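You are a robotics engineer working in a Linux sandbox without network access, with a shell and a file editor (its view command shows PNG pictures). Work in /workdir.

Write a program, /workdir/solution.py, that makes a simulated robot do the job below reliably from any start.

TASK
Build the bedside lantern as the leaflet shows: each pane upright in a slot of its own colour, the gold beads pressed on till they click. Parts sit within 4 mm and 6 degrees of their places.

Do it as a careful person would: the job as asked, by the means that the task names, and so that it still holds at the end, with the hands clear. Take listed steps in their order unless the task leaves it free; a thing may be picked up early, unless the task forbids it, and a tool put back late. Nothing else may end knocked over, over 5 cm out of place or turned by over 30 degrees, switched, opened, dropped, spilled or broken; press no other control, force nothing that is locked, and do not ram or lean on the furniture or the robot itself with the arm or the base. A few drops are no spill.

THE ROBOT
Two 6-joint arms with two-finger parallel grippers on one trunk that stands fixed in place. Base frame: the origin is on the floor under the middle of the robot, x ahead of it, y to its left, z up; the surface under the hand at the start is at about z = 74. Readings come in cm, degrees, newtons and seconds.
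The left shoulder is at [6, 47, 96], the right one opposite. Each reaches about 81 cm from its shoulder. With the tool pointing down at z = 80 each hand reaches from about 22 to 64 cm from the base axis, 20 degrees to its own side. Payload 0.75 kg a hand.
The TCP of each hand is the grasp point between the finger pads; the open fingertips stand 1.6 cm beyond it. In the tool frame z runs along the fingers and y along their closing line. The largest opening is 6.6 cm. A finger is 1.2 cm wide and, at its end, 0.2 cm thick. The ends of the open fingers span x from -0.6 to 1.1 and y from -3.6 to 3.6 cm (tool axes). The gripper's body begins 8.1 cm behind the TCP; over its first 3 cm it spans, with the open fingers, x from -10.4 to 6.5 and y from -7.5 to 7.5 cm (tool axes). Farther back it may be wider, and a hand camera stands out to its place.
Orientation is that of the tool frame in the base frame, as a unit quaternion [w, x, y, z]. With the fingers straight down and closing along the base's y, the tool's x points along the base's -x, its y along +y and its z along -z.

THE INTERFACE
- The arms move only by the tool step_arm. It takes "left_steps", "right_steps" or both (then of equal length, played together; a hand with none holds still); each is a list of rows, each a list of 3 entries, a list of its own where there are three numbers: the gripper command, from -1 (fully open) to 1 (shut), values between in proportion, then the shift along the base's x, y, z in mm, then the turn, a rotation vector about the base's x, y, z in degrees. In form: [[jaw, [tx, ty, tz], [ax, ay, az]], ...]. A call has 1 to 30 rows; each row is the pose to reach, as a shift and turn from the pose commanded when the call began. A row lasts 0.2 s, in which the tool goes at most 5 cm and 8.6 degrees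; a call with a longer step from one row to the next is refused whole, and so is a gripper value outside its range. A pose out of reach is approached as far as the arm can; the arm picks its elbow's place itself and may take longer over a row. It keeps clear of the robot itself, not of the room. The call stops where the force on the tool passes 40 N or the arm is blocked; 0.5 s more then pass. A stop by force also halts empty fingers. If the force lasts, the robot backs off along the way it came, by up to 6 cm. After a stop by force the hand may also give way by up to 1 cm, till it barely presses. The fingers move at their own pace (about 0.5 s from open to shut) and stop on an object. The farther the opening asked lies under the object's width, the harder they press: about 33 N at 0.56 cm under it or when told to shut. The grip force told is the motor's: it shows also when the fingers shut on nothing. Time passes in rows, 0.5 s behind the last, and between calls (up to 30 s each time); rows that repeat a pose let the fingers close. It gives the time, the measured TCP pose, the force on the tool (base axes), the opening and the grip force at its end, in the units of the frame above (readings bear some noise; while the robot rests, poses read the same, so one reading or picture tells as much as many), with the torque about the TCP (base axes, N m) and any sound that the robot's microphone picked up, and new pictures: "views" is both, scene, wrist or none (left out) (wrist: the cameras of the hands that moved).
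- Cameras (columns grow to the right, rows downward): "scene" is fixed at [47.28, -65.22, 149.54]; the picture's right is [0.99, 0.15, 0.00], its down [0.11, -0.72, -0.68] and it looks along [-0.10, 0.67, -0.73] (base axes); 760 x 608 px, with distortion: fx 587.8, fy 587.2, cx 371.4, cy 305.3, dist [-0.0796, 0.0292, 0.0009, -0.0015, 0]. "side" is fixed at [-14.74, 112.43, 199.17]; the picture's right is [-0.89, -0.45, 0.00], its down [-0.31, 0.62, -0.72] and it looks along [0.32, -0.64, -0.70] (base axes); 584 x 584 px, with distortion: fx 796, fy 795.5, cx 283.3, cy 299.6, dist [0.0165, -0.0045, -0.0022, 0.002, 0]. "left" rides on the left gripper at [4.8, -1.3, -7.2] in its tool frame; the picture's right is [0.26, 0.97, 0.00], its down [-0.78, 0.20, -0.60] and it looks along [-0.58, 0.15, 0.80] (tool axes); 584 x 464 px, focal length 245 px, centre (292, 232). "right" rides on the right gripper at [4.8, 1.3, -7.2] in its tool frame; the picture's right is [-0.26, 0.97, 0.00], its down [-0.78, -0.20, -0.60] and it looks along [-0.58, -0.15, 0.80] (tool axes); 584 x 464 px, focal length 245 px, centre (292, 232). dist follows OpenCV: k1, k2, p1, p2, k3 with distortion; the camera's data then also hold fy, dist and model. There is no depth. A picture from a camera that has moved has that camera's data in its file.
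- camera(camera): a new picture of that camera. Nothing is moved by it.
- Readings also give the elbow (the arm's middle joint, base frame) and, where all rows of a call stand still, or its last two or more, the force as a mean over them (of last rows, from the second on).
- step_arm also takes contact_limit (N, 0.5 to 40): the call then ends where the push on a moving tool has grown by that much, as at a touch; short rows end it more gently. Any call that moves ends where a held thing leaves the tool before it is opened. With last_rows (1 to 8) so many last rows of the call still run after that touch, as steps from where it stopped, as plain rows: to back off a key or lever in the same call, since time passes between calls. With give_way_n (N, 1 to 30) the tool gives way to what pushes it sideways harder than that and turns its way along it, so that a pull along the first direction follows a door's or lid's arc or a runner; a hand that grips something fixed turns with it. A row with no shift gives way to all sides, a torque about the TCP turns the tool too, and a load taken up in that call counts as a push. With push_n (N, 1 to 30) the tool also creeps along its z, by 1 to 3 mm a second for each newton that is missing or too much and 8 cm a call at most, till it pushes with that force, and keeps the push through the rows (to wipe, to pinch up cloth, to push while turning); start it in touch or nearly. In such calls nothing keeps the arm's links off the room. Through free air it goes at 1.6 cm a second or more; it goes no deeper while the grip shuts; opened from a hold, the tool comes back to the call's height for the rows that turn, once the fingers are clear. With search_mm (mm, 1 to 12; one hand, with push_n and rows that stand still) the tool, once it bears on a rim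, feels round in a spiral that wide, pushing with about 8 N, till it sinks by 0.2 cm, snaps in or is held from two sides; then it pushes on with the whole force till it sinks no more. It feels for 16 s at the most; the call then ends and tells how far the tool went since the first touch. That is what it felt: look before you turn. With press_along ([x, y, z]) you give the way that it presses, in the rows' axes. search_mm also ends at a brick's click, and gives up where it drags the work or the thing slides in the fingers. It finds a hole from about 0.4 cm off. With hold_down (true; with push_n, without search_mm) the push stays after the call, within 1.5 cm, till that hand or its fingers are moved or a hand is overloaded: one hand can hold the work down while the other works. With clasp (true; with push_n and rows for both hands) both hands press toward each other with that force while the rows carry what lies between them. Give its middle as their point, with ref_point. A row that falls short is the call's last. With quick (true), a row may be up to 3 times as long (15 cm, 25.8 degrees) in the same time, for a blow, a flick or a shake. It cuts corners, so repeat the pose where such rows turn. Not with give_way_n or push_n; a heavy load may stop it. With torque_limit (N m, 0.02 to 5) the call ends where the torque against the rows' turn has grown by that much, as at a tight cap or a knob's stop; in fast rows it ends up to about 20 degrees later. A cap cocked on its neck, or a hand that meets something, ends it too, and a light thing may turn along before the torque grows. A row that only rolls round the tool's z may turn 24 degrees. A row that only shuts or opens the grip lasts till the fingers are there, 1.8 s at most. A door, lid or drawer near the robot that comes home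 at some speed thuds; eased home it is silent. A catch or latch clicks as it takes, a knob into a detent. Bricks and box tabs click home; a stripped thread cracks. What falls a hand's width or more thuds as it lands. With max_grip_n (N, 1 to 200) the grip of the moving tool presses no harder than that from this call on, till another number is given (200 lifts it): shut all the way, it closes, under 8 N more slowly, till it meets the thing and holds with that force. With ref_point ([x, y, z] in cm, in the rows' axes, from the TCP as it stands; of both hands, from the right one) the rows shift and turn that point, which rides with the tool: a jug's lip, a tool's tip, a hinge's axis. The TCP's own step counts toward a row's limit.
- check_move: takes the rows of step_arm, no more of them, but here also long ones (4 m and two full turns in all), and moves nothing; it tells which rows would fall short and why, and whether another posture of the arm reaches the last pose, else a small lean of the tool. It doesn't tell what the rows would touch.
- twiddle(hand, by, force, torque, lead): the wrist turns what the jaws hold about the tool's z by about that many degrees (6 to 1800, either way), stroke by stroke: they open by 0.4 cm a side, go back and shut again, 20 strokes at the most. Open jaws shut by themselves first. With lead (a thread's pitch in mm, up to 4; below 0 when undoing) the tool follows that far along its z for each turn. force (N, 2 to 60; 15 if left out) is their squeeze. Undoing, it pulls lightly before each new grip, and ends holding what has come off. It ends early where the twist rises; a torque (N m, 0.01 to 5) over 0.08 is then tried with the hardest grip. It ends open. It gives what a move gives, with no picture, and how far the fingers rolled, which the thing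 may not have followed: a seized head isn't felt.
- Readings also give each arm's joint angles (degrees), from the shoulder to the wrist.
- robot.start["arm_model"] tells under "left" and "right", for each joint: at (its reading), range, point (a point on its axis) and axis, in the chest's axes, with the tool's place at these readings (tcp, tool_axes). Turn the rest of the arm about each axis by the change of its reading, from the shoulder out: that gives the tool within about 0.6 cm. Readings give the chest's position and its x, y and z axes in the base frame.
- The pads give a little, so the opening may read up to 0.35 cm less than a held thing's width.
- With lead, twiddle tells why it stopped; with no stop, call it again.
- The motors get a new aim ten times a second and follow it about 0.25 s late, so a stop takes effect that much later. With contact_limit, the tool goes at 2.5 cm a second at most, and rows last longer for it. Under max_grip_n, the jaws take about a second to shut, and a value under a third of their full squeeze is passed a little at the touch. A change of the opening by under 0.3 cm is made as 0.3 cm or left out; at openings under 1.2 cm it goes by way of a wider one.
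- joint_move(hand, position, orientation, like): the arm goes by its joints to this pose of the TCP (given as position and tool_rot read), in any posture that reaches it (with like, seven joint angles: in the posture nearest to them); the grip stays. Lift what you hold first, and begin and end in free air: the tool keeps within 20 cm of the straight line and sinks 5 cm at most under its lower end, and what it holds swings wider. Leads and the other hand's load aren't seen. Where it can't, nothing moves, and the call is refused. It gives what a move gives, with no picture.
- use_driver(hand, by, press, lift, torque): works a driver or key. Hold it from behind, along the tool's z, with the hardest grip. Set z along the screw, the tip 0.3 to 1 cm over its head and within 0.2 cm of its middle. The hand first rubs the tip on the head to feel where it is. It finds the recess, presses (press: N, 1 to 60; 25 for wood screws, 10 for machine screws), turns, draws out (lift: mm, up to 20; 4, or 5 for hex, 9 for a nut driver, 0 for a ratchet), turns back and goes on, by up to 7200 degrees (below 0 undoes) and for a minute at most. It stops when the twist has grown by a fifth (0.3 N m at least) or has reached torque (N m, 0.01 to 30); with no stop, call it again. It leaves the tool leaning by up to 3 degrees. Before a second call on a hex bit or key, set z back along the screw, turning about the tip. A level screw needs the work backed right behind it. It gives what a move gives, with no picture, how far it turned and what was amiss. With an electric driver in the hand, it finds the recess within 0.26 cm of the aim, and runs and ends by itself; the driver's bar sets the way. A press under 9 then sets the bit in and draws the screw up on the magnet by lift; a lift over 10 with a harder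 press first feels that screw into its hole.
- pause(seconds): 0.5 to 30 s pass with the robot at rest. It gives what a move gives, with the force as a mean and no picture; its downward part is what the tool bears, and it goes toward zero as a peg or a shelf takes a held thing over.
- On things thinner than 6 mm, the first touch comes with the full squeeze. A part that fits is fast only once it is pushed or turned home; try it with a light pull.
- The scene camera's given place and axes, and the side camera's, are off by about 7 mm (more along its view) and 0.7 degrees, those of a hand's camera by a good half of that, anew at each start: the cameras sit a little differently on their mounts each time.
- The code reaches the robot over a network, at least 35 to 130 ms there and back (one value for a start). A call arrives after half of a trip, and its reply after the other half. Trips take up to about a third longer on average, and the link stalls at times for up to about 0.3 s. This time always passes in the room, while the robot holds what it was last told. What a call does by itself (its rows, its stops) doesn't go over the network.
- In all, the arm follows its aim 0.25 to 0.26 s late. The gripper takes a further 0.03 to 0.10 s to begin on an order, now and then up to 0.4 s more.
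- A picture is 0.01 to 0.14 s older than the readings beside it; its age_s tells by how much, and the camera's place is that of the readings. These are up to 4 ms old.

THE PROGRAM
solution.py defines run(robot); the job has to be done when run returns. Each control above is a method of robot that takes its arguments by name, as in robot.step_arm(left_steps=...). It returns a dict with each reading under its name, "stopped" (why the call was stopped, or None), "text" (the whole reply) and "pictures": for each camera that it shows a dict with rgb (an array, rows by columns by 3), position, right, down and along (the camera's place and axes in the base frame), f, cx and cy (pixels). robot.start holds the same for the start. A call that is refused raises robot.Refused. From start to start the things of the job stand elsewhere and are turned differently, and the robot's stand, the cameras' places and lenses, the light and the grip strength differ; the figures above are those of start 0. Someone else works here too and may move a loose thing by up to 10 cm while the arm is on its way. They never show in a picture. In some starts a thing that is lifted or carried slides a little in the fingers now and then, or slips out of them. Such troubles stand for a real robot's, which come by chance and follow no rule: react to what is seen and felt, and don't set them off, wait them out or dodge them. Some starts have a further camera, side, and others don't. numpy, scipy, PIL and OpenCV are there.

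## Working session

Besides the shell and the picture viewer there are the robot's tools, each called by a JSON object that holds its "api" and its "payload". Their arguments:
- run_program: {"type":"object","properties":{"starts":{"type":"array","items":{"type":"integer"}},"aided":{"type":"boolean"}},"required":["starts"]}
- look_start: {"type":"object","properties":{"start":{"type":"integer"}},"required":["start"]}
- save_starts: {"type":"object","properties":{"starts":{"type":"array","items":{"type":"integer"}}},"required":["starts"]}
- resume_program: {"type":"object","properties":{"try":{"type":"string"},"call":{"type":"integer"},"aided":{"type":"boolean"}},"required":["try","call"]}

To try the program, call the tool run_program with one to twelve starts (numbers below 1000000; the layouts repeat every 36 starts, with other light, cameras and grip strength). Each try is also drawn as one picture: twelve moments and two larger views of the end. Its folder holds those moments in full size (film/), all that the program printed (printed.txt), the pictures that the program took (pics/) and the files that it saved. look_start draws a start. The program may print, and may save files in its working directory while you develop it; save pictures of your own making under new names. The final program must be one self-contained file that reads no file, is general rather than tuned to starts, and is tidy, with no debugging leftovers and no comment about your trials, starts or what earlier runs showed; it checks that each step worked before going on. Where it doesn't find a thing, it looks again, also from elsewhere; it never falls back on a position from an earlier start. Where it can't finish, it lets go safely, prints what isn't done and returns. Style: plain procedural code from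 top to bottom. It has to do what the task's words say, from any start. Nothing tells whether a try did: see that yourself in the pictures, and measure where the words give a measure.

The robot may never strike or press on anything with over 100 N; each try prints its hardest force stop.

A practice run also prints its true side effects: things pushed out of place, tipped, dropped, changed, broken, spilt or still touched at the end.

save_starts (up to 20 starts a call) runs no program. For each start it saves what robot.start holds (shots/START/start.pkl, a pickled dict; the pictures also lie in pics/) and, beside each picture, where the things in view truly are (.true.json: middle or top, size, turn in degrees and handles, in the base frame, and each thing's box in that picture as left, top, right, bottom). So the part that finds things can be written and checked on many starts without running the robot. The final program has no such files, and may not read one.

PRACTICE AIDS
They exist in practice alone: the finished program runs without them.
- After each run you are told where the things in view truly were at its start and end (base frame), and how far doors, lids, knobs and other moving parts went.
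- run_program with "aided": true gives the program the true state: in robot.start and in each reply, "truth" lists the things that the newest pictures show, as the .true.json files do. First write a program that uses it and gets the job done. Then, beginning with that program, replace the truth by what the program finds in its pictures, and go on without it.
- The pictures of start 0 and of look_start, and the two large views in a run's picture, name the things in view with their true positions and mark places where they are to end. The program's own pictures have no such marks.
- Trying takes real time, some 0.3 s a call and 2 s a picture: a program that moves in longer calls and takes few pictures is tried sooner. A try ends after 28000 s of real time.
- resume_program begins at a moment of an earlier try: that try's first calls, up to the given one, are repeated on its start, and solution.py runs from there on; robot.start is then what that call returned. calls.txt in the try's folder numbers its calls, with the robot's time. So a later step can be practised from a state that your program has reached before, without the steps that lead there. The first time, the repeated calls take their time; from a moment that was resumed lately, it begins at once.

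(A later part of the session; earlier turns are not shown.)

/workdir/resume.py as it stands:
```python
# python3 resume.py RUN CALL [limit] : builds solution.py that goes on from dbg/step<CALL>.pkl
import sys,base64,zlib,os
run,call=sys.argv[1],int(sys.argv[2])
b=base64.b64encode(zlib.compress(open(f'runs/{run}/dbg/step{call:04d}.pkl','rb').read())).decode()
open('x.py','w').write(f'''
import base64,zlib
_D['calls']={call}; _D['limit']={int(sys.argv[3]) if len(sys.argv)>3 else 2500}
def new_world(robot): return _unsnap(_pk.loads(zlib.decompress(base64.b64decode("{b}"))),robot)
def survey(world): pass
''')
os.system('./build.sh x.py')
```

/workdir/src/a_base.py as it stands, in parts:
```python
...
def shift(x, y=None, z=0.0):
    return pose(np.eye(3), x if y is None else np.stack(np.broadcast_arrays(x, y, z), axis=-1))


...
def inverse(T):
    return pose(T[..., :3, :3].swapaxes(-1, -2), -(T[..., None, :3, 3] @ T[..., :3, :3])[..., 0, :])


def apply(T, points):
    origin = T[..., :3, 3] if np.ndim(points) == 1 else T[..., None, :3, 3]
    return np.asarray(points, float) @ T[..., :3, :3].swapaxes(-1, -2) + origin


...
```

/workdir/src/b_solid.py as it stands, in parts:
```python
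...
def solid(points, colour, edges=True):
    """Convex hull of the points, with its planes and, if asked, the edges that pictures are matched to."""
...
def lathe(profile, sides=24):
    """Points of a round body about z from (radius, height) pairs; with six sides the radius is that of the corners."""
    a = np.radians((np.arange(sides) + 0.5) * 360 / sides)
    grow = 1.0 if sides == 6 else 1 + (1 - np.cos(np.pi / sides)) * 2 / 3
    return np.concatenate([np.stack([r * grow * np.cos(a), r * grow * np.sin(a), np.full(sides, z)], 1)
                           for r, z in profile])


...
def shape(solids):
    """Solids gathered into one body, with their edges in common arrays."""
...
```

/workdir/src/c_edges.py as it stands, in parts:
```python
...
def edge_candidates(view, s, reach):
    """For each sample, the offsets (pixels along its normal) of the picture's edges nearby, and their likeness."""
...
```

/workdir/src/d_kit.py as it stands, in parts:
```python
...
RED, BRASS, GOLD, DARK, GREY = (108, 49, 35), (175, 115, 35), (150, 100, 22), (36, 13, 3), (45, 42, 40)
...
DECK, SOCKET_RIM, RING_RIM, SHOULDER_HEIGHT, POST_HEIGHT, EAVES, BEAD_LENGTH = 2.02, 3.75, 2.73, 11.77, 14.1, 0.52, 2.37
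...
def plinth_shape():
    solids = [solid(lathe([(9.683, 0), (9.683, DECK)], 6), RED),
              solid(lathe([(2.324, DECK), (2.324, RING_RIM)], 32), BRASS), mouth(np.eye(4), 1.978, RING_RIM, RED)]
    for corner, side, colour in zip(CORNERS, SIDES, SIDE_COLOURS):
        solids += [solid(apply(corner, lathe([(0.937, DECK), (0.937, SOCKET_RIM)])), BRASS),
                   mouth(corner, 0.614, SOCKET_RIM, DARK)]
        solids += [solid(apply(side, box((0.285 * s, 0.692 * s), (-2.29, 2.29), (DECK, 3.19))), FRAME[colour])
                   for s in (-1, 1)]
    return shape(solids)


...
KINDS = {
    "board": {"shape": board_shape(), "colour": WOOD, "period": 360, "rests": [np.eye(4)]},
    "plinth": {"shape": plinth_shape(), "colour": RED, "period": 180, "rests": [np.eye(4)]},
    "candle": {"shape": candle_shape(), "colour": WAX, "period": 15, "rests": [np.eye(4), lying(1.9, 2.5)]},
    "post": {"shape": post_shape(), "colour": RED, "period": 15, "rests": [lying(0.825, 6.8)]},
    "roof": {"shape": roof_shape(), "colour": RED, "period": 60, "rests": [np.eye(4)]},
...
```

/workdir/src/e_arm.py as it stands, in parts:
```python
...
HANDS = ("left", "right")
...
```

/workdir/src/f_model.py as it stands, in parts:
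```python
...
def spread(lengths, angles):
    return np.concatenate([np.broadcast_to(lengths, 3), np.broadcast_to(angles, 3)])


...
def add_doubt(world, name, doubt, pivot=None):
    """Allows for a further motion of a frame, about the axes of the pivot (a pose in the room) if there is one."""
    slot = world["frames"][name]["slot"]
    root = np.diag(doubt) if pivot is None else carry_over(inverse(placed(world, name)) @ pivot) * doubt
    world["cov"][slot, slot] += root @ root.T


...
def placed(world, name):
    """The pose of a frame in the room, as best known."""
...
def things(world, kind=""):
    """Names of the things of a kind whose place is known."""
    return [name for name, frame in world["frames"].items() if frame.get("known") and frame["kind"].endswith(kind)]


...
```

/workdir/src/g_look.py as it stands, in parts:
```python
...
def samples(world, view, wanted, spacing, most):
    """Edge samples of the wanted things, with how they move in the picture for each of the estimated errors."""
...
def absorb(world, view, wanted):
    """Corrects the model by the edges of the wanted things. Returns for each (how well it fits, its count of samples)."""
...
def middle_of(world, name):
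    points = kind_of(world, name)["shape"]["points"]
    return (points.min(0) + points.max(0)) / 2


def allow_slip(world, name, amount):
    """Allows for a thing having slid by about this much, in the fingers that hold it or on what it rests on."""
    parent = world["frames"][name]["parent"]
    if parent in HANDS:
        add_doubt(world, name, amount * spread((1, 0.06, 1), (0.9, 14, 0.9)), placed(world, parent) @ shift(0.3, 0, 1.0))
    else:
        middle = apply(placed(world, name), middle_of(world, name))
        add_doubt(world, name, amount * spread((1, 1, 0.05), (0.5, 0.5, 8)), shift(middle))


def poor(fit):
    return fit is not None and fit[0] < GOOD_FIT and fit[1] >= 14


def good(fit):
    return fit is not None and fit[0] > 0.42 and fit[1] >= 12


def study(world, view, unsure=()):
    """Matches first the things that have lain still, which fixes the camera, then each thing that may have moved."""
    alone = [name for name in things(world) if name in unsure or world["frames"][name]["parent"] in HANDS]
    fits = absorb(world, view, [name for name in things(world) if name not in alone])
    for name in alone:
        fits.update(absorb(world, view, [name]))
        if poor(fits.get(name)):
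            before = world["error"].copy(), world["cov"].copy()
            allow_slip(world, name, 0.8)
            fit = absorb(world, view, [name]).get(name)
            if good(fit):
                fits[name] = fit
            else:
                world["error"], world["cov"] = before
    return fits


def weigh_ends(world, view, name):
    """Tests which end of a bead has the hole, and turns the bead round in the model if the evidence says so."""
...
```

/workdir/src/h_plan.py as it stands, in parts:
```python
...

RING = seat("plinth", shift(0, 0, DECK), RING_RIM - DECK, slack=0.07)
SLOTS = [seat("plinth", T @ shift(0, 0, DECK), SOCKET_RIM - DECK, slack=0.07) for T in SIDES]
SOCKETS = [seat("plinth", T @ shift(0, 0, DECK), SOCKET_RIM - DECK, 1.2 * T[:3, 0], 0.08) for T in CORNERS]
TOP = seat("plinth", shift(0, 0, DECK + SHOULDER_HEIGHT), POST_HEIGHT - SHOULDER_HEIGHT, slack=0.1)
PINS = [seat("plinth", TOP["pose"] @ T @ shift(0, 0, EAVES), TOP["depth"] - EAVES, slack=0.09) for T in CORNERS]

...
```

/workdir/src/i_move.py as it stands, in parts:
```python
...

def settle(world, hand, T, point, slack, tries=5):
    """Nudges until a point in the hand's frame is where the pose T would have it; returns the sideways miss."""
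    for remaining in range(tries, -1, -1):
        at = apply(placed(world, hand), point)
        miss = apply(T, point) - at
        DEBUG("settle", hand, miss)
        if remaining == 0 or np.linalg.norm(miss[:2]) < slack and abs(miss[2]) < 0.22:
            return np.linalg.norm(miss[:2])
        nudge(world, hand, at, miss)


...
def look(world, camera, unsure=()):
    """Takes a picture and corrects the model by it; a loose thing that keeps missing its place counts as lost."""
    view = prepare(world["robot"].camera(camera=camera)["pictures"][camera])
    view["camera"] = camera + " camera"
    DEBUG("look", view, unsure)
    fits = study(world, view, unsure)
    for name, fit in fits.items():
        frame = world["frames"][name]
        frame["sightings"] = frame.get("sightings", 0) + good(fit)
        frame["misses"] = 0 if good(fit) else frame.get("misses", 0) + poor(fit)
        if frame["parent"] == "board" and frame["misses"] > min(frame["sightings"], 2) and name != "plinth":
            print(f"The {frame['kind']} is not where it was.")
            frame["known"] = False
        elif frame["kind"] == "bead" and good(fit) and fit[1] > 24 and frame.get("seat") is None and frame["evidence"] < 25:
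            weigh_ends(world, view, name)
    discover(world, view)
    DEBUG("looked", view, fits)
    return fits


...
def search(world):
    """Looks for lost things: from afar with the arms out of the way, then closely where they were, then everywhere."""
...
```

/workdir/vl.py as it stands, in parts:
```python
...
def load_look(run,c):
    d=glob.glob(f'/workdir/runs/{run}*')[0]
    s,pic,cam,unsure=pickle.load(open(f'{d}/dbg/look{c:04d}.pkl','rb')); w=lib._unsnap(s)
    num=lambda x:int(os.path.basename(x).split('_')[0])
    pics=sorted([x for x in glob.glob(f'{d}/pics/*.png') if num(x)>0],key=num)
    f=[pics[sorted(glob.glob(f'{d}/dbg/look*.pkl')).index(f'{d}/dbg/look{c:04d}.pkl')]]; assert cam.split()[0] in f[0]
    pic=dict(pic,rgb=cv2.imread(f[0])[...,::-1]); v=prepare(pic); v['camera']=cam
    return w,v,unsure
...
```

```bash
cd /workdir && python3 - <<'E'
s=open('vl.py').read()
s=s.replace("f=[pics[sorted(glob.glob(f'{d}/dbg/look*.pkl')).index(f'{d}/dbg/look{c:04d}.pkl')]]","L=sorted(glob.glob(f'{d}/dbg/look*.pkl')); f=[pics[L.index(f'{d}/dbg/look{c:04d}.pkl')-len(L)]]")
open('vl.py','w').write(s)
E
python3 vl.py 015 285 285n 510 510n -z plinth -s 0.9
```

```text
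285 left camera bead0:0.62/17 board:0.69/182 pane3:0.65/18 pane4:0.63/98 pane5:0.72/161 plinth:0.28/127 post0:0.59/167 post1:0.71/145 post2:0.75/136 post3:0.72/93 post4:0.52/47 post5:0.43/73 roof:0.64/94
285 left camera bead0:0.62/17 board:0.69/182 pane3:0.65/18 pane4:0.63/98 pane5:0.72/161 plinth:0.28/127 post0:0.59/167 post1:0.71/145 post2:0.75/136 post3:0.72/93 post4:0.52/47 post5:0.43/73 roof:0.64/94
510 left camera bead1:0.61/56 bead4:0.67/33 board:0.58/246 candle:0.68/32 pane0:0.43/68 pane1:0.69/145 pane2:0.61/102 pane3:0.73/124 pane4:0.58/118 pane5:0.42/59 plinth:0.33/103 post0:0.46/53 post1:0.68/16 post2:0.51/32 post3:0.51/93 post4:0.56/54 roof:0.72/12
510 left camera bead1:0.61/56 bead4:0.67/33 board:0.58/246 candle:0.68/32 pane0:0.43/68 pane1:0.69/145 pane2:0.61/102 pane3:0.73/124 pane4:0.58/118 pane5:0.42/59 plinth:0.33/103 post0:0.46/53 post1:0.68/16 post2:0.51/32 post3:0.51/93 post4:0.56/54 roof:0.72/12
```

View /workdir/v/a.png

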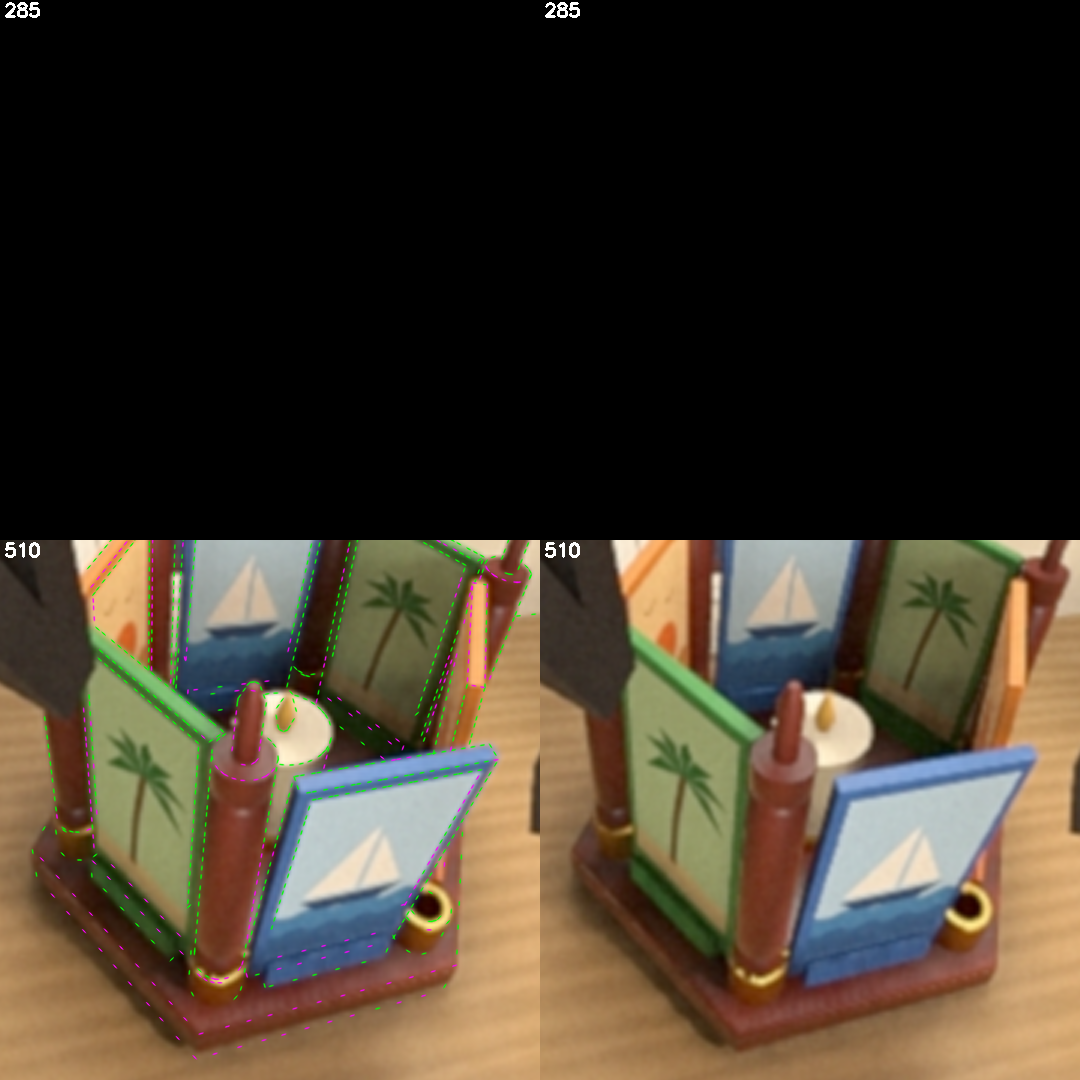

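```bash
cd /workdir && export OMP_NUM_THREADS=1 OPENBLAS_NUM_THREADS=1 && cat > m4.py <<'E'
from vl import *
import lib,copy
looks=[('015',c) for c in (283,285,500,504,508,510,512,514,518,528)]+[('014',c) for c in (9,11,19,21,23,27,37,39,41,57,89)]
data=[]
for r,c in looks:
    w,v,u=load_look(r,c); study(w,v,u); data.append((w,v))
base=KINDS['plinth']['shape']['solids']
def test(profile):
    KINDS['plinth']['shape']=shape([solid(lathe(profile,6),RED)]+base[1:]); out=[];n=0;m=0
    for w,v in data:
        s=samples(w,v,['plinth'],3,1500)
        if s is None: continue
        o,l=edge_candidates(v,s,3); t=(l*np.exp(-.5*(o/.8)**2)).sum(1); k=s['part']==0
        z=apply(inverse(placed(w,'plinth')),s['point'])[:,2]
        out.append(np.c_[z[k],(t/(t+.2))[k]])
    o=np.vstack(out); lo=o[:,0]<profile[0][1]+.02; hi=o[:,0]>profile[-1][1]-.02
    print(profile,'low %.2f/%d high %.2f/%d mid %.2f/%d'%(o[lo,1].mean(),lo.sum(),o[hi,1].mean(),hi.sum(),o[~lo&~hi,1].mean(),(~lo&~hi).sum()))
for h in (0,.2,.3,.4,.5,.6,.7,.8): test([(9.683,h),(9.683,DECK)])
for r in (9.3,9.4,9.5,9.6): test([(r,0),(9.683,.5),(9.683,DECK-.3),(r,DECK)])
for r in (9.6,9.75,9.85): test([(r,.45),(r,DECK)])
E
python3 m4.py
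```

```text
[(9.683, 0), (9.683, 2.02)] low 0.33/1048 high 0.31/1494 mid 0.55/145
[(9.683, 0.2), (9.683, 2.02)] low 0.41/1057 high 0.30/1493 mid 0.58/133
[(9.683, 0.3), (9.683, 2.02)] low 0.45/1058 high 0.31/1502 mid 0.61/124
[(9.683, 0.4), (9.683, 2.02)] low 0.49/1067 high 0.31/1502 mid 0.60/116
[(9.683, 0.5), (9.683, 2.02)] low 0.52/1071 high 0.30/1501 mid 0.62/114
[(9.683, 0.6), (9.683, 2.02)] low 0.51/1073 high 0.30/1500 mid 0.62/107
[(9.683, 0.7), (9.683, 2.02)] low 0.47/1078 high 0.30/1502 mid 0.62/98
[(9.683, 0.8), (9.683, 2.02)] low 0.41/1081 high 0.30/1494 mid 0.62/94
[(9.3, 0), (9.683, 0.5), (9.683, 1.72), (9.3, 2.02)] low 0.26/241 high 0.47/62 mid 0.36/2360
[(9.4, 0), (9.683, 0.5), (9.683, 1.72), (9.4, 2.02)] low 0.41/411 high 0.48/97 mid 0.33/2162
[(9.5, 0), (9.683, 0.5), (9.683, 1.72), (9.5, 2.02)] low 0.45/632 high 0.55/313 mid 0.58/829
[(9.6, 0), (9.683, 0.5), (9.683, 1.72), (9.6, 2.02)] low 0.41/956 high 0.25/1461 mid 0.59/345
[(9.6, 0.45), (9.6, 2.02)] low 0.52/1057 high 0.25/1462 mid 0.47/113
[(9.75, 0.45), (9.75, 2.02)] low 0.45/1073 high 0.29/1542 mid 0.67/113
[(9.85, 0.45), (9.85, 2.02)] low 0.32/1081 high 0.19/1581 mid 0.53/116
```

```bash
cd /workdir && export OMP_NUM_THREADS=1 OPENBLAS_NUM_THREADS=1 && sed -i '/^for h in (0,.2/,$d' m4.py && cat >> m4.py <<'E'
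for R in (9.65,9.72,9.8):
  for h in (.4,.55):
    for b,t in ((.1,.2),(.18,.3),(.12,.35)): test([(R,h),(R,round(DECK-t,2)),(round(R-b,2),DECK)])
E
python3 m4.py
```

```text
[(9.65, 0.4), (9.65, 1.82), (9.55, 2.02)] low 0.51/1066 high 0.65/364 mid 0.65/386
[(9.65, 0.4), (9.65, 1.72), (9.47, 2.02)] low 0.51/1063 high 0.47/287 mid 0.60/395
[(9.65, 0.4), (9.65, 1.67), (9.53, 2.02)] low 0.51/1064 high 0.18/1441 mid 0.59/287
[(9.65, 0.55), (9.65, 1.82), (9.55, 2.02)] low 0.52/1070 high 0.65/364 mid 0.66/370
[(9.65, 0.55), (9.65, 1.72), (9.47, 2.02)] low 0.52/1067 high 0.48/294 mid 0.60/389
[(9.65, 0.55), (9.65, 1.67), (9.53, 2.02)] low 0.52/1064 high 0.18/1443 mid 0.58/286
[(9.72, 0.4), (9.72, 1.82), (9.62, 2.02)] low 0.45/1070 high 0.74/384 mid 0.74/389
[(9.72, 0.4), (9.72, 1.72), (9.54, 2.02)] low 0.45/1068 high 0.64/319 mid 0.72/399
[(9.72, 0.4), (9.72, 1.67), (9.6, 2.02)] low 0.45/1072 high 0.25/1462 mid 0.71/291
[(9.72, 0.55), (9.72, 1.82), (9.62, 2.02)] low 0.51/1075 high 0.73/384 mid 0.74/381
[(9.72, 0.55), (9.72, 1.72), (9.54, 2.02)] low 0.51/1073 high 0.65/318 mid 0.72/392
[(9.72, 0.55), (9.72, 1.67), (9.6, 2.02)] low 0.51/1080 high 0.25/1462 mid 0.72/289
[(9.8, 0.4), (9.8, 1.82), (9.7, 2.02)] low 0.36/1081 high 0.74/407 mid 0.72/406
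[(9.8, 0.4), (9.8, 1.72), (9.62, 2.02)] low 0.35/1077 high 0.74/333 mid 0.73/409
[(9.8, 0.4), (9.8, 1.67), (9.68, 2.02)] low 0.35/1079 high 0.31/1489 mid 0.73/293
[(9.8, 0.55), (9.8, 1.82), (9.7, 2.02)] low 0.43/1083 high 0.73/407 mid 0.73/396
[(9.8, 0.55), (9.8, 1.72), (9.62, 2.02)] low 0.43/1081 high 0.74/334 mid 0.74/399
[(9.8, 0.55), (9.8, 1.67), (9.68, 2.02)] low 0.43/1083 high 0.31/1496 mid 0.75/283
```

```bash
cd /workdir && cat > ed.py <<'E'
def sub(f,a,b,n=1):
    f='/workdir/src/'+f if '/' not in f else f
    s=open(f).read(); assert s.count(a)>=1,(f,a); assert n==0 or s.count(a)==1,('many',f,a); open(f,'w').write(s.replace(a,b))
def put_def(f,name,text):
    """replace top-level def"""
    import re
    f='/workdir/src/'+f; s=open(f).read(); m=re.search(r'^def %s\(.*?(?=^\S|\Z)'%name,s,re.S|re.M); assert m,name
    tail=m.group(0)[len(m.group(0).rstrip('\n')):]
    open(f,'w').write(s[:m.start()]+(text.strip('\n')+tail if text.strip() else '')+s[m.end():])
E
python3 - <<'E'
from ed import *
sub('d_kit.py',"lathe([(9.683, 0), (9.683, DECK)], 6)","lathe([(9.64, 0.5), (9.75, 0.72), (9.75, 1.8), (9.64, DECK)], 6)")
put_def('g_look.py','allow_slip','''
def allow_slip(world, name, amount):
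    """Allows for a thing having slid by about this much: in the fingers, in its seat or on the board."""
    parent = world["frames"][name]["parent"]
    if parent in HANDS:
        add_doubt(world, name, amount * spread((1, 0.06, 1), (0.9, 14, 0.9)), placed(world, parent) @ shift(0.3, 0, 1.0))
    elif parent == "plinth":
        add_doubt(world, name, amount * spread((0.3, 0.3, 0.2), 5))
    else:
        middle = apply(placed(world, name), middle_of(world, name))
        add_doubt(world, name, amount * spread((1, 1, 0.05), (0.5, 0.5, 8)), shift(middle))
''')
put_def('g_look.py','study','''
def study(world, view, unsure=()):
    """Matches first the things that have lain still, which fixes the camera, then each thing that may have moved."""
    alone = [name for name in things(world) if name in unsure or world["frames"][name]["parent"] in HANDS]
    fits = absorb(world, view, [name for name in things(world) if name not in alone])
    for name in alone:
        fits.update(absorb(world, view, [name]))
    for name, fit in fits.items():
        if poor(fit) and name != "board" and (name in alone or fit[1] >= 40):
            before = world["error"].copy(), world["cov"].copy()
            allow_slip(world, name, 0.8 if name in alone else 0.4)
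            fit = absorb(world, view, [name]).get(name)
            if good(fit):
                fits[name] = fit
            else:
                world["error"], world["cov"] = before
    return fits
''')
sub('i_move.py','''frame.get("misses", 0) + poor(fit)''','''frame.get("misses", 0) + (fit[0] < 0.2 and fit[1] >= 25)''')
sub('i_move.py',"def settle(world, hand, T, point, slack, tries=5):","def settle(world, hand, T, point, slack, tries=3):")
s=open('src/h_plan.py').read()
s=s.replace("slack=0.07","slack=0.1").replace(", 0.08) for T",", 0.12) for T").replace("slack=0.1)\nPINS","slack=0.13)\nPINS").replace("slack=0.09","slack=0.12")
open('src/h_plan.py','w').write(s)
E
sed -n '352,356p' runs/015_start0/calls.txt; head -3 runs/015_start0/calls.txt; python3 resume.py 015_start0 354 760
```

```text
352 517.0 s step_arm
353 517.1 s camera
354 517.3 s camera
355 518.8 s step_arm
356 522.4 s step_arm
1 0.9 s joint_move
2 1.7 s joint_move
3 4.2 s step_arm
```

{"api": "resume_program", "payload": {"try": "015_start0", "call": 354, "aided": true}}

```text
start 0: the program crashed; ended at 879 s after 254 calls; force stops 0; side effects: ln bead1 is still touched; picture: runs/016_start0/film.png
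truly, at the start (base frame, cm): lantern plinth middle [51.5, 3.0, 76.5], turned -90.0 degrees; electric candle middle [55.8, -11.8, 78.0], turned 30.0 degrees; lantern post middle [38.5, -12.0, 81.7], turned -90.0 degrees; lantern post middle [38.5, -16.4, 81.7], turned -90.0 degrees; lantern post middle [38.5, -20.8, 81.7], turned -90.0 degrees; lantern post middle [38.5, -25.2, 81.7], turned -90.0 degrees; lantern post middle [38.5, -29.6, 81.7], turned -90.0 degrees; lantern post middle [38.5, -34.0, 81.7], turned -90.0 degrees; green pane middle [41.8, 39.0, 80.4], turned -90.0 degrees; blue pane middle [41.8, 30.0, 80.4], turned -90.0 degrees; orange pane middle [41.8, 21.0, 80.4], turned -90.0 degrees; green pane middle [56.8, 30.0, 80.4], turned -90.0 degrees; blue pane middle [56.8, 21.0, 80.4], turned -90.0 degrees; orange pane middle [56.8, 39.0, 80.4], turned -90.0 degrees; lantern roof middle [56.7, -28.8, 77.4], turned -178.0 degrees; gold bead middle [32.6, 23.6, 75.4], turned 2.0 degrees
truly, at the end (base frame, cm): lantern plinth middle [51.5, 3.0, 76.5], turned -90.0 degrees; electric candle middle [51.5, 3.0, 80.0], turned 46.0 degrees; lantern post middle [58.3, 6.9, 83.7], turned -105.0 degrees; lantern post middle [51.5, 10.8, 83.7], turned -136.0 degrees; lantern post middle [58.2, -0.9, 83.7], turned -14.0 degrees; lantern post middle [44.7, 6.9, 83.7], turned 0.0 degrees; lantern post middle [51.5, -4.8, 83.7], turned 1.0 degrees; lantern post middle [44.8, -0.9, 83.7], turned 0.0 degrees; green pane middle [58.0, 14.2, 80.4], turned -155.0 degrees; blue pane middle [44.3, 2.9, 82.4], turned -90.0 degrees; orange pane middle [54.8, 8.9, 82.4], turned -30.0 degrees; green pane middle [54.9, -2.8, 82.4], turned -150.0 degrees; orange pane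 middle [48.4, -2.5, 82.4], turned -30.0 degrees; lantern roof middle [51.5, 3.1, 91.2], turned -90.0 degrees; gold bead middle [32.6, 23.6, 75.4], turned 2.0 degrees; gold bead middle [35.9, 18.1, 81.0], turned -96.0 degrees
nth 0.25/32
    settle [-0.15 -0.05 -0.24]
    settle [-0.19  0.05 -0.04]
    settle [-0.16  0.17 -0.19]
    settle [-0.07  0.19 -0.18]
  #577 look left  n8 mean 0.54 bead 1 0.70/48 d[-0.06 -0.14 -0.08] sd 0.10 LOW pane 2 0.25/51
  #582 look left  n5 mean 0.52 bead 1 0.63/56 d[-0.    0.07 -0.05] sd 0.07 LOW post 0 0.38/26
  #583 look right n8 mean 0.70 bead 1 0.75/15 d[-0.16 -0.02  0.16] sd 0.04
Trouble with a bead: the straight way is out of reach.
#583 t=843 cpu=14 STEP bead pin0
  #586 look left  n6 mean 0.52 bead 1 0.70/57 d[ 0.03 -0.06 -0.04] sd 0.15 LOW plinth 0.35/53 LOW pane 2 0.20/47
  #587 look left  n6 mean 0.50 bead 1 0.70/56 d[-0.01  0.04 -0.01] sd 0.12 LOW plinth 0.38/54 LOW pane 2 0.18/44
    settle [ 0.16 -0.07  0.03]
  #590 look left  n6 mean 0.34 bead 1 0.61/58 d[-0.04 -0.1   0.03] sd 0.11 LOW plinth 0.32/42 LOW pane 2 0.02/13
    settle [ 0.19 -0.01  0.01]
   #591 lower -0.10 miss [ 0.12 -0.    0.06] F [-5.1  3.6  3.6]
   #592 lower -0.10 miss [ 0.21 -0.04  0.07] F [0.3 0.  1.4]
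  #596 look left  n7 mean 0.54 LOW plinth 0.36/48 LOW pane 2 0.35/18
 put bead 1 [ 0.08 -0.13 -0.05  0.06  2.74 -0.01] plinth [-0.08 -0.04  0.    0.   -0.06 -0.02]
#596 t=860 cpu=15 STEP bead pin0
 plan bead 1 cost 0.75 left width 1.75 tilt -45 -> pin0
    ends bead 5 left  [ 0.49 52.    0.35 72.  ] 14.5
  #600 look left  n9 mean 0.46 LOW post 1 0.27/12 LOW pane 2 0.05/12
  #602 look left  n5 mean 0.45 LOW plinth 0.12/19
    settle [-0.02  0.1  -0.25]
    settle [-0.06  0.07  0.13]
    ends bead 5 left  [ 0.52 50.    0.35 65.  ] 23.1
  #606 look left  n8 mean 0.53 bead 1 0.61/57 d[-0.02  0.11  0.16] sd 0.11 LOW pane 2 0.09/35
Trouble with a bead: there is no free path.
#608 t=879 cpu=15 STEP bead pin0
Trouble with a bead: there is no free path.
#608 t=879 cpu=16 STEP bead pin0
Trouble with a bead: there is no free path.
#608 t=879 cpu=16 STEP bead pin0
Trouble with a bead: there is no free path.
#608 t=879 cpu=16 STEP bead pin0
Trouble with a bead: there is no free path.
Not done: the bead and what follows it.
Traceback (most recent call last):
  File "solution.py", line 1451, in run
    park(world, hand)
    ~~~~^^^^^^^^^^^^^
  File "solution.py", line 1118, in park
    raise RuntimeError("there is no free path")
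RuntimeError: there is no free path
```

```bash
cd /workdir && grep -v "ends bead\|settle" runs/016_start0/printed.txt | awk '/STEP roof/{f=1} f' | head -90 | cut -c1-220
```

```text
#482 t=690 cpu=7 STEP roof top
 plan roof cost 0.32 right width 2.17 tilt 45 -> top
  #486 look right n2 mean 0.78
  #488 look right n2 mean 0.75
  #493 look right n2 mean 0.74 roof 0.69/131 d[-0.04 -0.03  0.02] sd 0.08
  #496 look right n2 mean 0.65 roof 0.64/133 d[-0.   -0.01 -0.01] sd 0.12
  #497 look left  n15 mean 0.43 roof 0.50/186 d[-0.01 -0.02 -0.04] sd 0.04 LOW post 1 0.27/85 LOW pane 2 0.08/119 LOW post 3 0.27/55
  #500 look left  n12 mean 0.46 roof 0.50/181 d[ 0.   -0.01 -0.01] sd 0.04 LOW post 1 0.25/68 LOW plinth 0.34/28 LOW pane 2 0.11/123 LOW post 5 0.32/18 LOW post 3 0.29/40
  #501 look right n2 mean 0.62 roof 0.60/131 d[ 0.01 -0.01 -0.01] sd 0.04
   #502 lower 2.23 miss [-0.09  0.02 -0.21] F [1.4 0.3 1.6]
   #503 lower 1.65 miss [-0.07  0.03 -0.1 ] F [1.8 1.4 0.6]
   #504 lower 1.06 miss [-0.12  0.04 -0.19] F [1.2 1.4 1.8]
   #505 lower 0.48 miss [-0.02  0.01 -0.17] F [0.8 0.9 1.2]
   #506 lower -0.10 miss [0.04 0.07 0.15] F [0.9 0.5 3.6]
  #510 look left  n13 mean 0.46 LOW post 1 0.29/45 LOW pane 2 0.13/34 LOW post 3 0.27/19
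  #511 look right n6 mean 0.55
 put roof [ 0.06 -0.03  0.03 -0.06 -0.13  0.14] plinth [-0.02 -0.   -0.01 -0.09 -0.05 -0.18]
#511 t=729 cpu=9 STEP bead pin0
 plan bead 5 cost 6.33 left width 1.75 tilt -45 -> spare[-16.  15.   0.]
  #516 look left  n5 mean 0.61
  #518 look left  n4 mean 0.61
  #521 look left  n5 mean 0.59 bead 5 0.46/57 d[ 0.08  0.23 -0.02] sd 0.16
  #526 look left  n10 mean 0.51 bead 5 0.59/51 d[0.14 0.14 0.13] sd 0.15 LOW plinth 0.31/36 LOW pane 2 0.28/37 LOW post 3 0.29/33
  #527 look left  n10 mean 0.49 bead 5 0.57/54 d[0.01 0.06 0.03] sd 0.12 LOW plinth 0.27/39 LOW pane 2 0.24/38 LOW post 3 0.24/33
  #530 look left  n7 mean 0.59 bead 5 0.61/58 d[-0.04 -0.04  0.07] sd 0.08
   #531 lower -0.10 miss [-0.03 -0.13  0.16] F [-2.5  5.4  2.4]
   #532 lower -0.10 miss [ 0.06 -0.17  0.09] F [ 0.5 -3.8  2.1]
  #536 look left  n9 mean 0.47 LOW plinth 0.36/35 LOW pane 2 0.24/27
 put bead 5 [-0.05 -0.11 -0.01  0.62 -3.51 -0.  ] plinth [ 0.02 -0.01 -0.01 -0.03 -0.08  0.28]
#536 t=770 cpu=11 STEP bead pin0
 plan bead 5 cost 0.97 left width 1.75 tilt 30 -> pin0
  #540 look left  n7 mean 0.47 LOW plinth 0.35/48 LOW pane 2 0.37/15 LOW bead 5 0.01/56
Trouble with a bead: the bead is not where it was.
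#540 t=778 cpu=11 STEP bead pin0
    found? bead 5 scene 0.93 0.76/15 [35.56 26.49 75.51]
  #543 look scene n16 mean 0.54 LOW post 5 0.30/33
  #544 look side  n9 mean 0.60
 plan bead 1 cost 6.19 left width 1.75 tilt -45 -> spare[-16.  15.   0.]
  #548 look left  n14 mean 0.46 LOW board 0.36/216 LOW bead 5 0.28/60 LOW pane 2 0.12/141
  #550 look left  n14 mean 0.46 LOW bead 5 0.27/20 LOW pane 2 0.08/132 LOW post 0 0.24/14
  #553 look left  n12 mean 0.43 bead 1 0.35/61 d[-0.01 -0.2   0.04] sd 0.14 LOW bead 5 0.26/54 LOW pane 2 0.09/69 LOW bead 1 0.35/61
  #555 look left  n10 mean 0.47 bead 1 0.56/53 d[0.11 0.12 0.06] sd 0.13 LOW plinth 0.33/41 LOW pane 2 0.23/36 LOW post 3 0.26/30
  #556 look left  n10 mean 0.47 bead 1 0.57/54 d[ 0.02 -0.   -0.02] sd 0.10 LOW plinth 0.36/40 LOW bead 5 0.38/50 LOW pane 2 0.26/36 LOW post 3 0.23/30
  #559 look left  n7 mean 0.52 bead 1 0.50/66 d[-0.03 -0.08  0.03] sd 0.07
   #560 lower -0.10 miss [-0.02 -0.15  0.19] F [-3.1  4.8  2.7]
   #561 lower -0.10 miss [ 0.02 -0.15  0.05] F [ 0.8 -1.7  1.5]
  #565 look left  n9 mean 0.46 LOW pane 2 0.19/27
 put bead 1 [-0.08 -0.03 -0.01  0.23 -3.4   0.01] plinth [-0.07  0.01  0.    0.04 -0.1  -0.17]
#565 t=814 cpu=13 STEP bead pin0
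 plan bead 1 cost 0.95 left width 1.75 tilt 30 -> pin0
  #569 look left  n7 mean 0.56 LOW plinth 0.37/47 LOW pane 2 0.33/16
  #571 look left  n5 mean 0.47 LOW plinth 0.25/32
  #577 look left  n8 mean 0.54 bead 1 0.70/48 d[-0.06 -0.14 -0.08] sd 0.10 LOW pane 2 0.25/51
  #582 look left  n5 mean 0.52 bead 1 0.63/56 d[-0.    0.07 -0.05] sd 0.07 LOW post 0 0.38/26
  #583 look right n8 mean 0.70 bead 1 0.75/15 d[-0.16 -0.02  0.16] sd 0.04
Trouble with a bead: the straight way is out of reach.
#583 t=843 cpu=14 STEP bead pin0
  #586 look left  n6 mean 0.52 bead 1 0.70/57 d[ 0.03 -0.06 -0.04] sd 0.15 LOW plinth 0.35/53 LOW pane 2 0.20/47
  #587 look left  n6 mean 0.50 bead 1 0.70/56 d[-0.01  0.04 -0.01] sd 0.12 LOW plinth 0.38/54 LOW pane 2 0.18/44
  #590 look left  n6 mean 0.34 bead 1 0.61/58 d[-0.04 -0.1   0.03] sd 0.11 LOW plinth 0.32/42 LOW pane 2 0.02/13
   #591 lower -0.10 miss [ 0.12 -0.    0.06] F [-5.1  3.6  3.6]
   #592 lower -0.10 miss [ 0.21 -0.04  0.07] F [0.3 0.  1.4]
  #596 look left  n7 mean 0.54 LOW plinth 0.36/48 LOW pane 2 0.35/18
 put bead 1 [ 0.08 -0.13 -0.05  0.06  2.74 -0.01] plinth [-0.08 -0.04  0.    0.   -0.06 -0.02]
#596 t=860 cpu=15 STEP bead pin0
 plan bead 1 cost 0.75 left width 1.75 tilt -45 -> pin0
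  #600 look left  n9 mean 0.46 LOW post 1 0.27/12 LOW pane 2 0.05/12
  #602 look left  n5 mean 0.45 LOW plinth 0.12/19
  #606 look left  n8 mean 0.53 bead 1 0.61/57 d[-0.02  0.11  0.16] sd 0.11 LOW pane 2 0.09/35
Trouble with a bead: there is no free path.
#608 t=879 cpu=15 STEP bead pin0
Trouble with a bead: there is no free path.
#608 t=879 cpu=16 STEP bead pin0
Trouble with a bead: there is no free path.
#608 t=879 cpu=16 STEP bead pin0
Trouble with a bead: there is no free path.
#608 t=879 cpu=16 STEP bead pin0
Trouble with a bead: there is no free path.
Not done: the bead and what follows it.
Traceback (most recent call last):
  File "solution.py", line 1451, in run
    park(world, hand)
    ~~~~^^^^^^^^^^^^^
  File "solution.py", line 1118, in park
    raise RuntimeError("there is no free path")
RuntimeError: there is no free path
```

View /workdir/runs/016_start0/film.png

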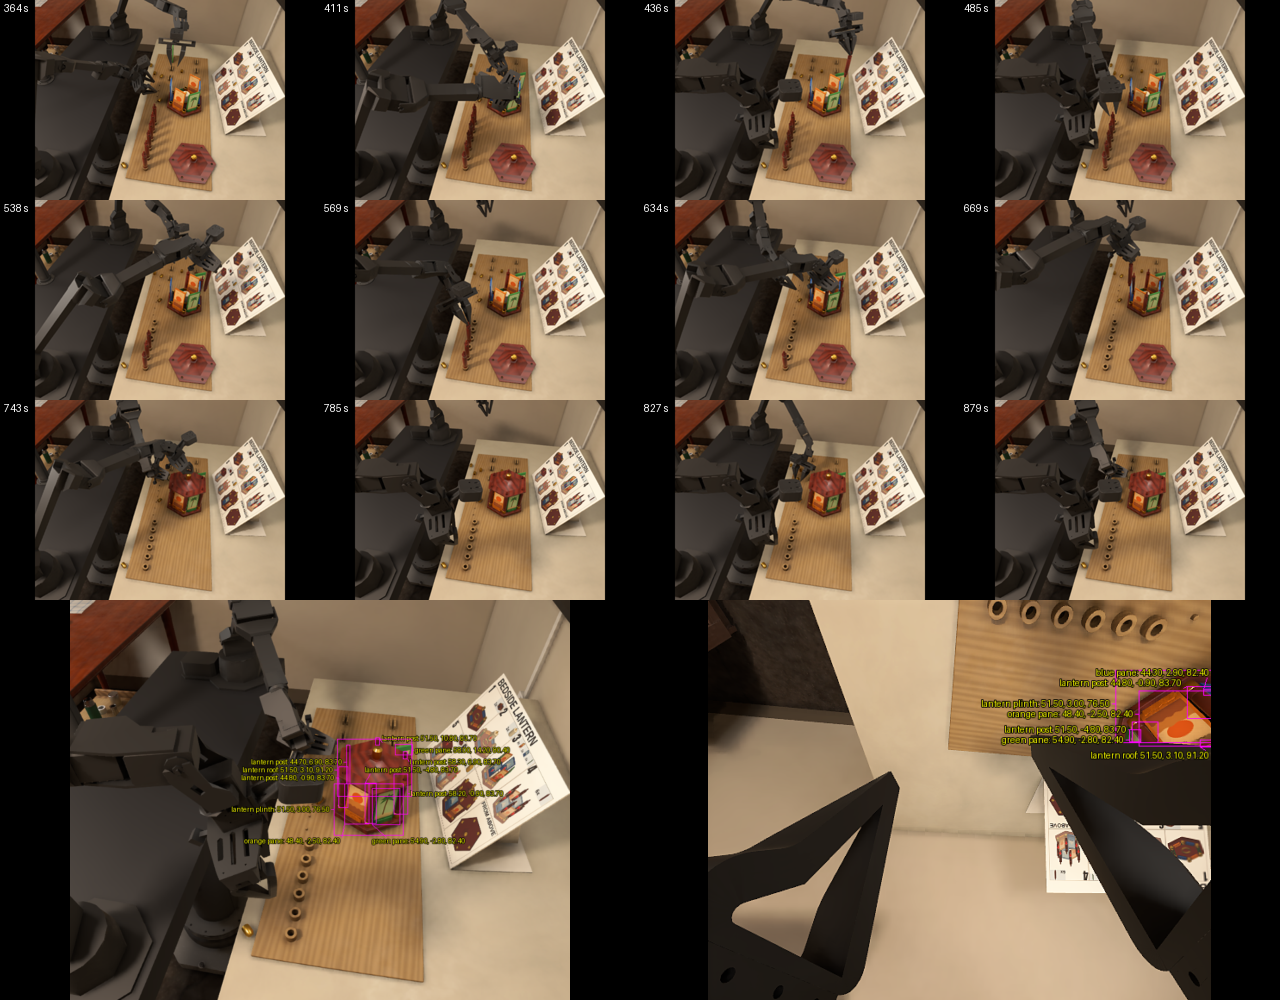

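```bash
cd /workdir && ls runs/016_start0/film runs/016_start0/pics | head -30 | tr '\n' ' '; sed -n '246,283p' runs/016_start0/calls.txt | tr '\n' ';'; echo; sed -n '246,283p' runs/015_start0/calls.txt | tr '\n' ';'; grep "pane 2" runs/016_start0/printed.txt | head -5 | cut -c1-200; python3 - <<'E'
import cv2,glob,numpy as np
f=sorted(glob.glob('/workdir/runs/016_start0/film/*'))
ims=[cv2.resize(cv2.imread(x)[60:400,250:600],None,fx=1.5,fy=1.5) for x in f[:3]]
cv2.imwrite('/workdir/v/a.png',np.hstack(ims))
E
```

```text
runs/016_start0/film: 00_364s.png 01_411s.png 02_436s.png 03_485s.png 04_538s.png 05_569s.png 06_634s.png 07_669s.png 08_743s.png 09_785s.png 10_827s.png 11_879s.png  runs/016_start0/pics: 400_left.json 400_left.png 404_right.json 404_right.png 406_right.json 406_right.png 409_right.json 409_right.png 414_right.json 414_right.png 415_left.json 415_left.png 419_left.json 419_left.png 420_right.json 246 363.7 s camera;247 364.8 s step_arm;248 368.7 s step_arm;249 369.7 s step_arm;250 369.8 s camera;251 371.5 s step_arm;252 371.7 s camera;253 373.2 s step_arm;254 374.4 s step_arm;255 376.1 s step_arm;256 376.2 s camera;257 381.8 s step_arm;258 382.7 s joint_move;259 389.3 s step_arm;260 390.3 s step_arm;261 391.1 s joint_move;262 397.4 s step_arm;263 397.6 s camera;264 397.8 s camera;265 400.4 s step_arm;266 401.6 s step_arm;267 401.7 s camera;268 402.0 s camera;269 403.3 s step_arm;270 404.6 s step_arm;271 405.8 s step_arm;272 407.0 s step_arm;273 409.3 s step_arm;274 410.9 s step_arm;275 413.4 s step_arm;276 413.5 s camera;277 413.7 s camera;278 420.2 s step_arm;279 421.1 s joint_move;280 422.1 s step_arm;281 425.7 s step_arm;282 426.8 s step_arm;283 426.9 s camera;
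246 363.7 s camera;247 364.8 s step_arm;248 368.7 s step_arm;249 369.7 s step_arm;250 369.8 s camera;251 371.5 s step_arm;252 371.7 s camera;253 373.2 s step_arm;254 374.4 s step_arm;255 376.1 s step_arm;256 376.2 s camera;257 381.8 s step_arm;258 382.7 s joint_move;259 389.3 s step_arm;260 390.3 s step_arm;261 391.1 s joint_move;262 397.4 s step_arm;263 397.6 s camera;264 397.8 s camera;265 400.6 s step_arm;266 401.6 s step_arm;267 401.7 s camera;268 402.0 s camera;269 403.3 s step_arm;270 404.6 s step_arm;271 405.8 s step_arm;272 407.0 s step_arm;273 409.1 s step_arm;274 410.3 s step_arm;275 412.7 s step_arm;276 412.8 s camera;277 413.1 s camera;278 419.6 s step_arm;279 420.4 s joint_move;280 421.9 s step_arm;281 425.5 s step_arm;282 426.5 s step_arm;283 426.7 s camera;  #368 look left  n16 mean 0.53 post 2 0.80/81 d[-0.21 -0.2   0.01] sd 0.05 LOW post 1 0.35/123 LOW pane 2 0.12/239 LOW post 5 0.28/19
  #372 look left  n16 mean 0.51 post 2 0.68/58 d[0.05 0.03 0.  ] sd 0.07 LOW post 1 0.36/119 LOW pane 2 0.08/239 LOW post 5 0.19/20
  #381 look left  n16 mean 0.52 LOW pane 2 0.13/239 LOW post 5 0.21/20
  #396 look right n11 mean 0.58 post 3 0.58/145 d[ 0.02 -0.05 -0.04] sd 0.33 LOW pane 2 0.00/31
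  #397 look left  n17 mean 0.59 post 3 0.70/123 d[-0.02 -0.01  0.01] sd 0.05 LOW pane 2 0.09/207
```

View /workdir/v/a.png

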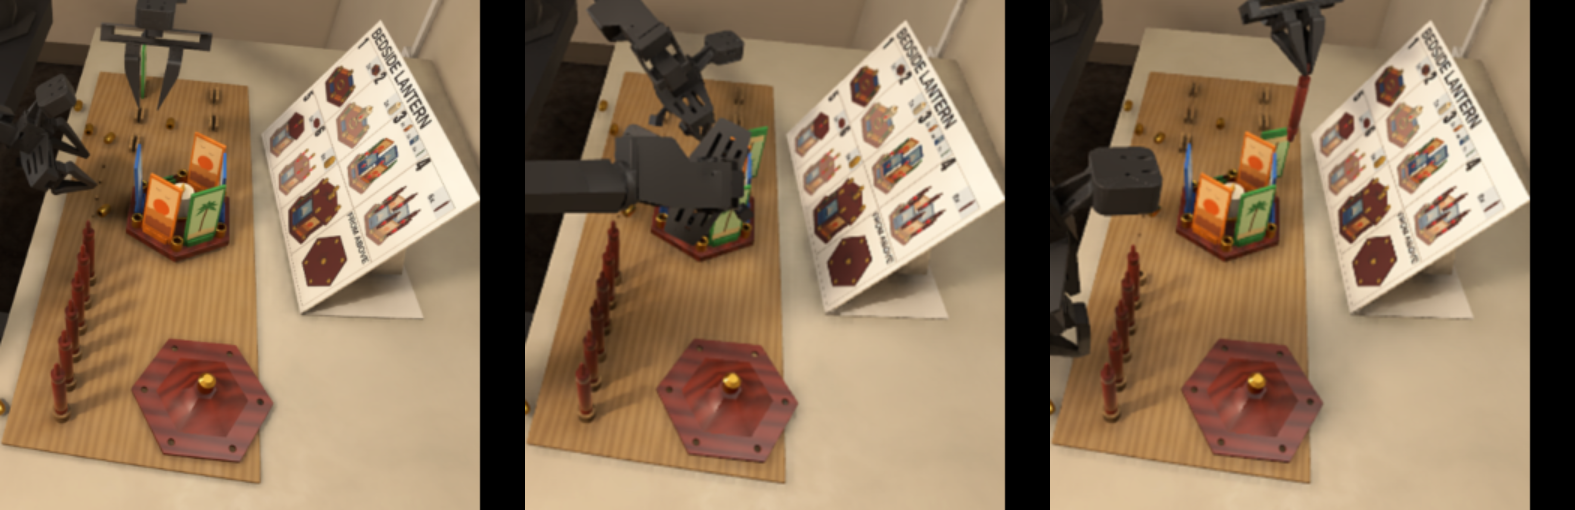

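```bash
cd /workdir && export OMP_NUM_THREADS=1 OPENBLAS_NUM_THREADS=1 && python3 vl.py 016 497 548 553 583 -s 1.15 | cut -c1-260
```

```text
497 left camera bead0:0.55/26 board:0.59/221 candle:0.51/55 pane0:0.45/32 pane1:0.76/66 pane2:0.08/119 pane3:0.33/3 pane4:0.18/4 pane5:0.45/3 plinth:0.39/46 post0:0.76/27 post1:0.27/85 post3:0.27/55 post5:0.42/24 roof:0.50/186
548 left camera bead1:0.69/66 bead2:0.41/26 bead5:0.28/60 board:0.36/216 candle:0.62/7 pane0:0.43/67 pane1:0.10/5 pane2:0.12/141 pane5:0.54/3 plinth:0.48/17 post0:0.60/8 post1:0.66/57 post3:0.64/38 roof:0.49/57
553 left camera bead1:0.35/61 bead2:0.44/26 bead4:0.64/16 bead5:0.26/54 board:0.38/215 candle:0.53/8 pane0:0.55/30 pane2:0.09/69 pane5:0.52/12 plinth:0.31/9 post1:0.59/55 roof:0.56/46
583 right camera bead1:0.75/15 bead3:0.64/26 board:0.80/50 pane4:0.76/10 post0:0.68/16 post2:0.59/36 post3:0.66/23 roof:0.72/123
```

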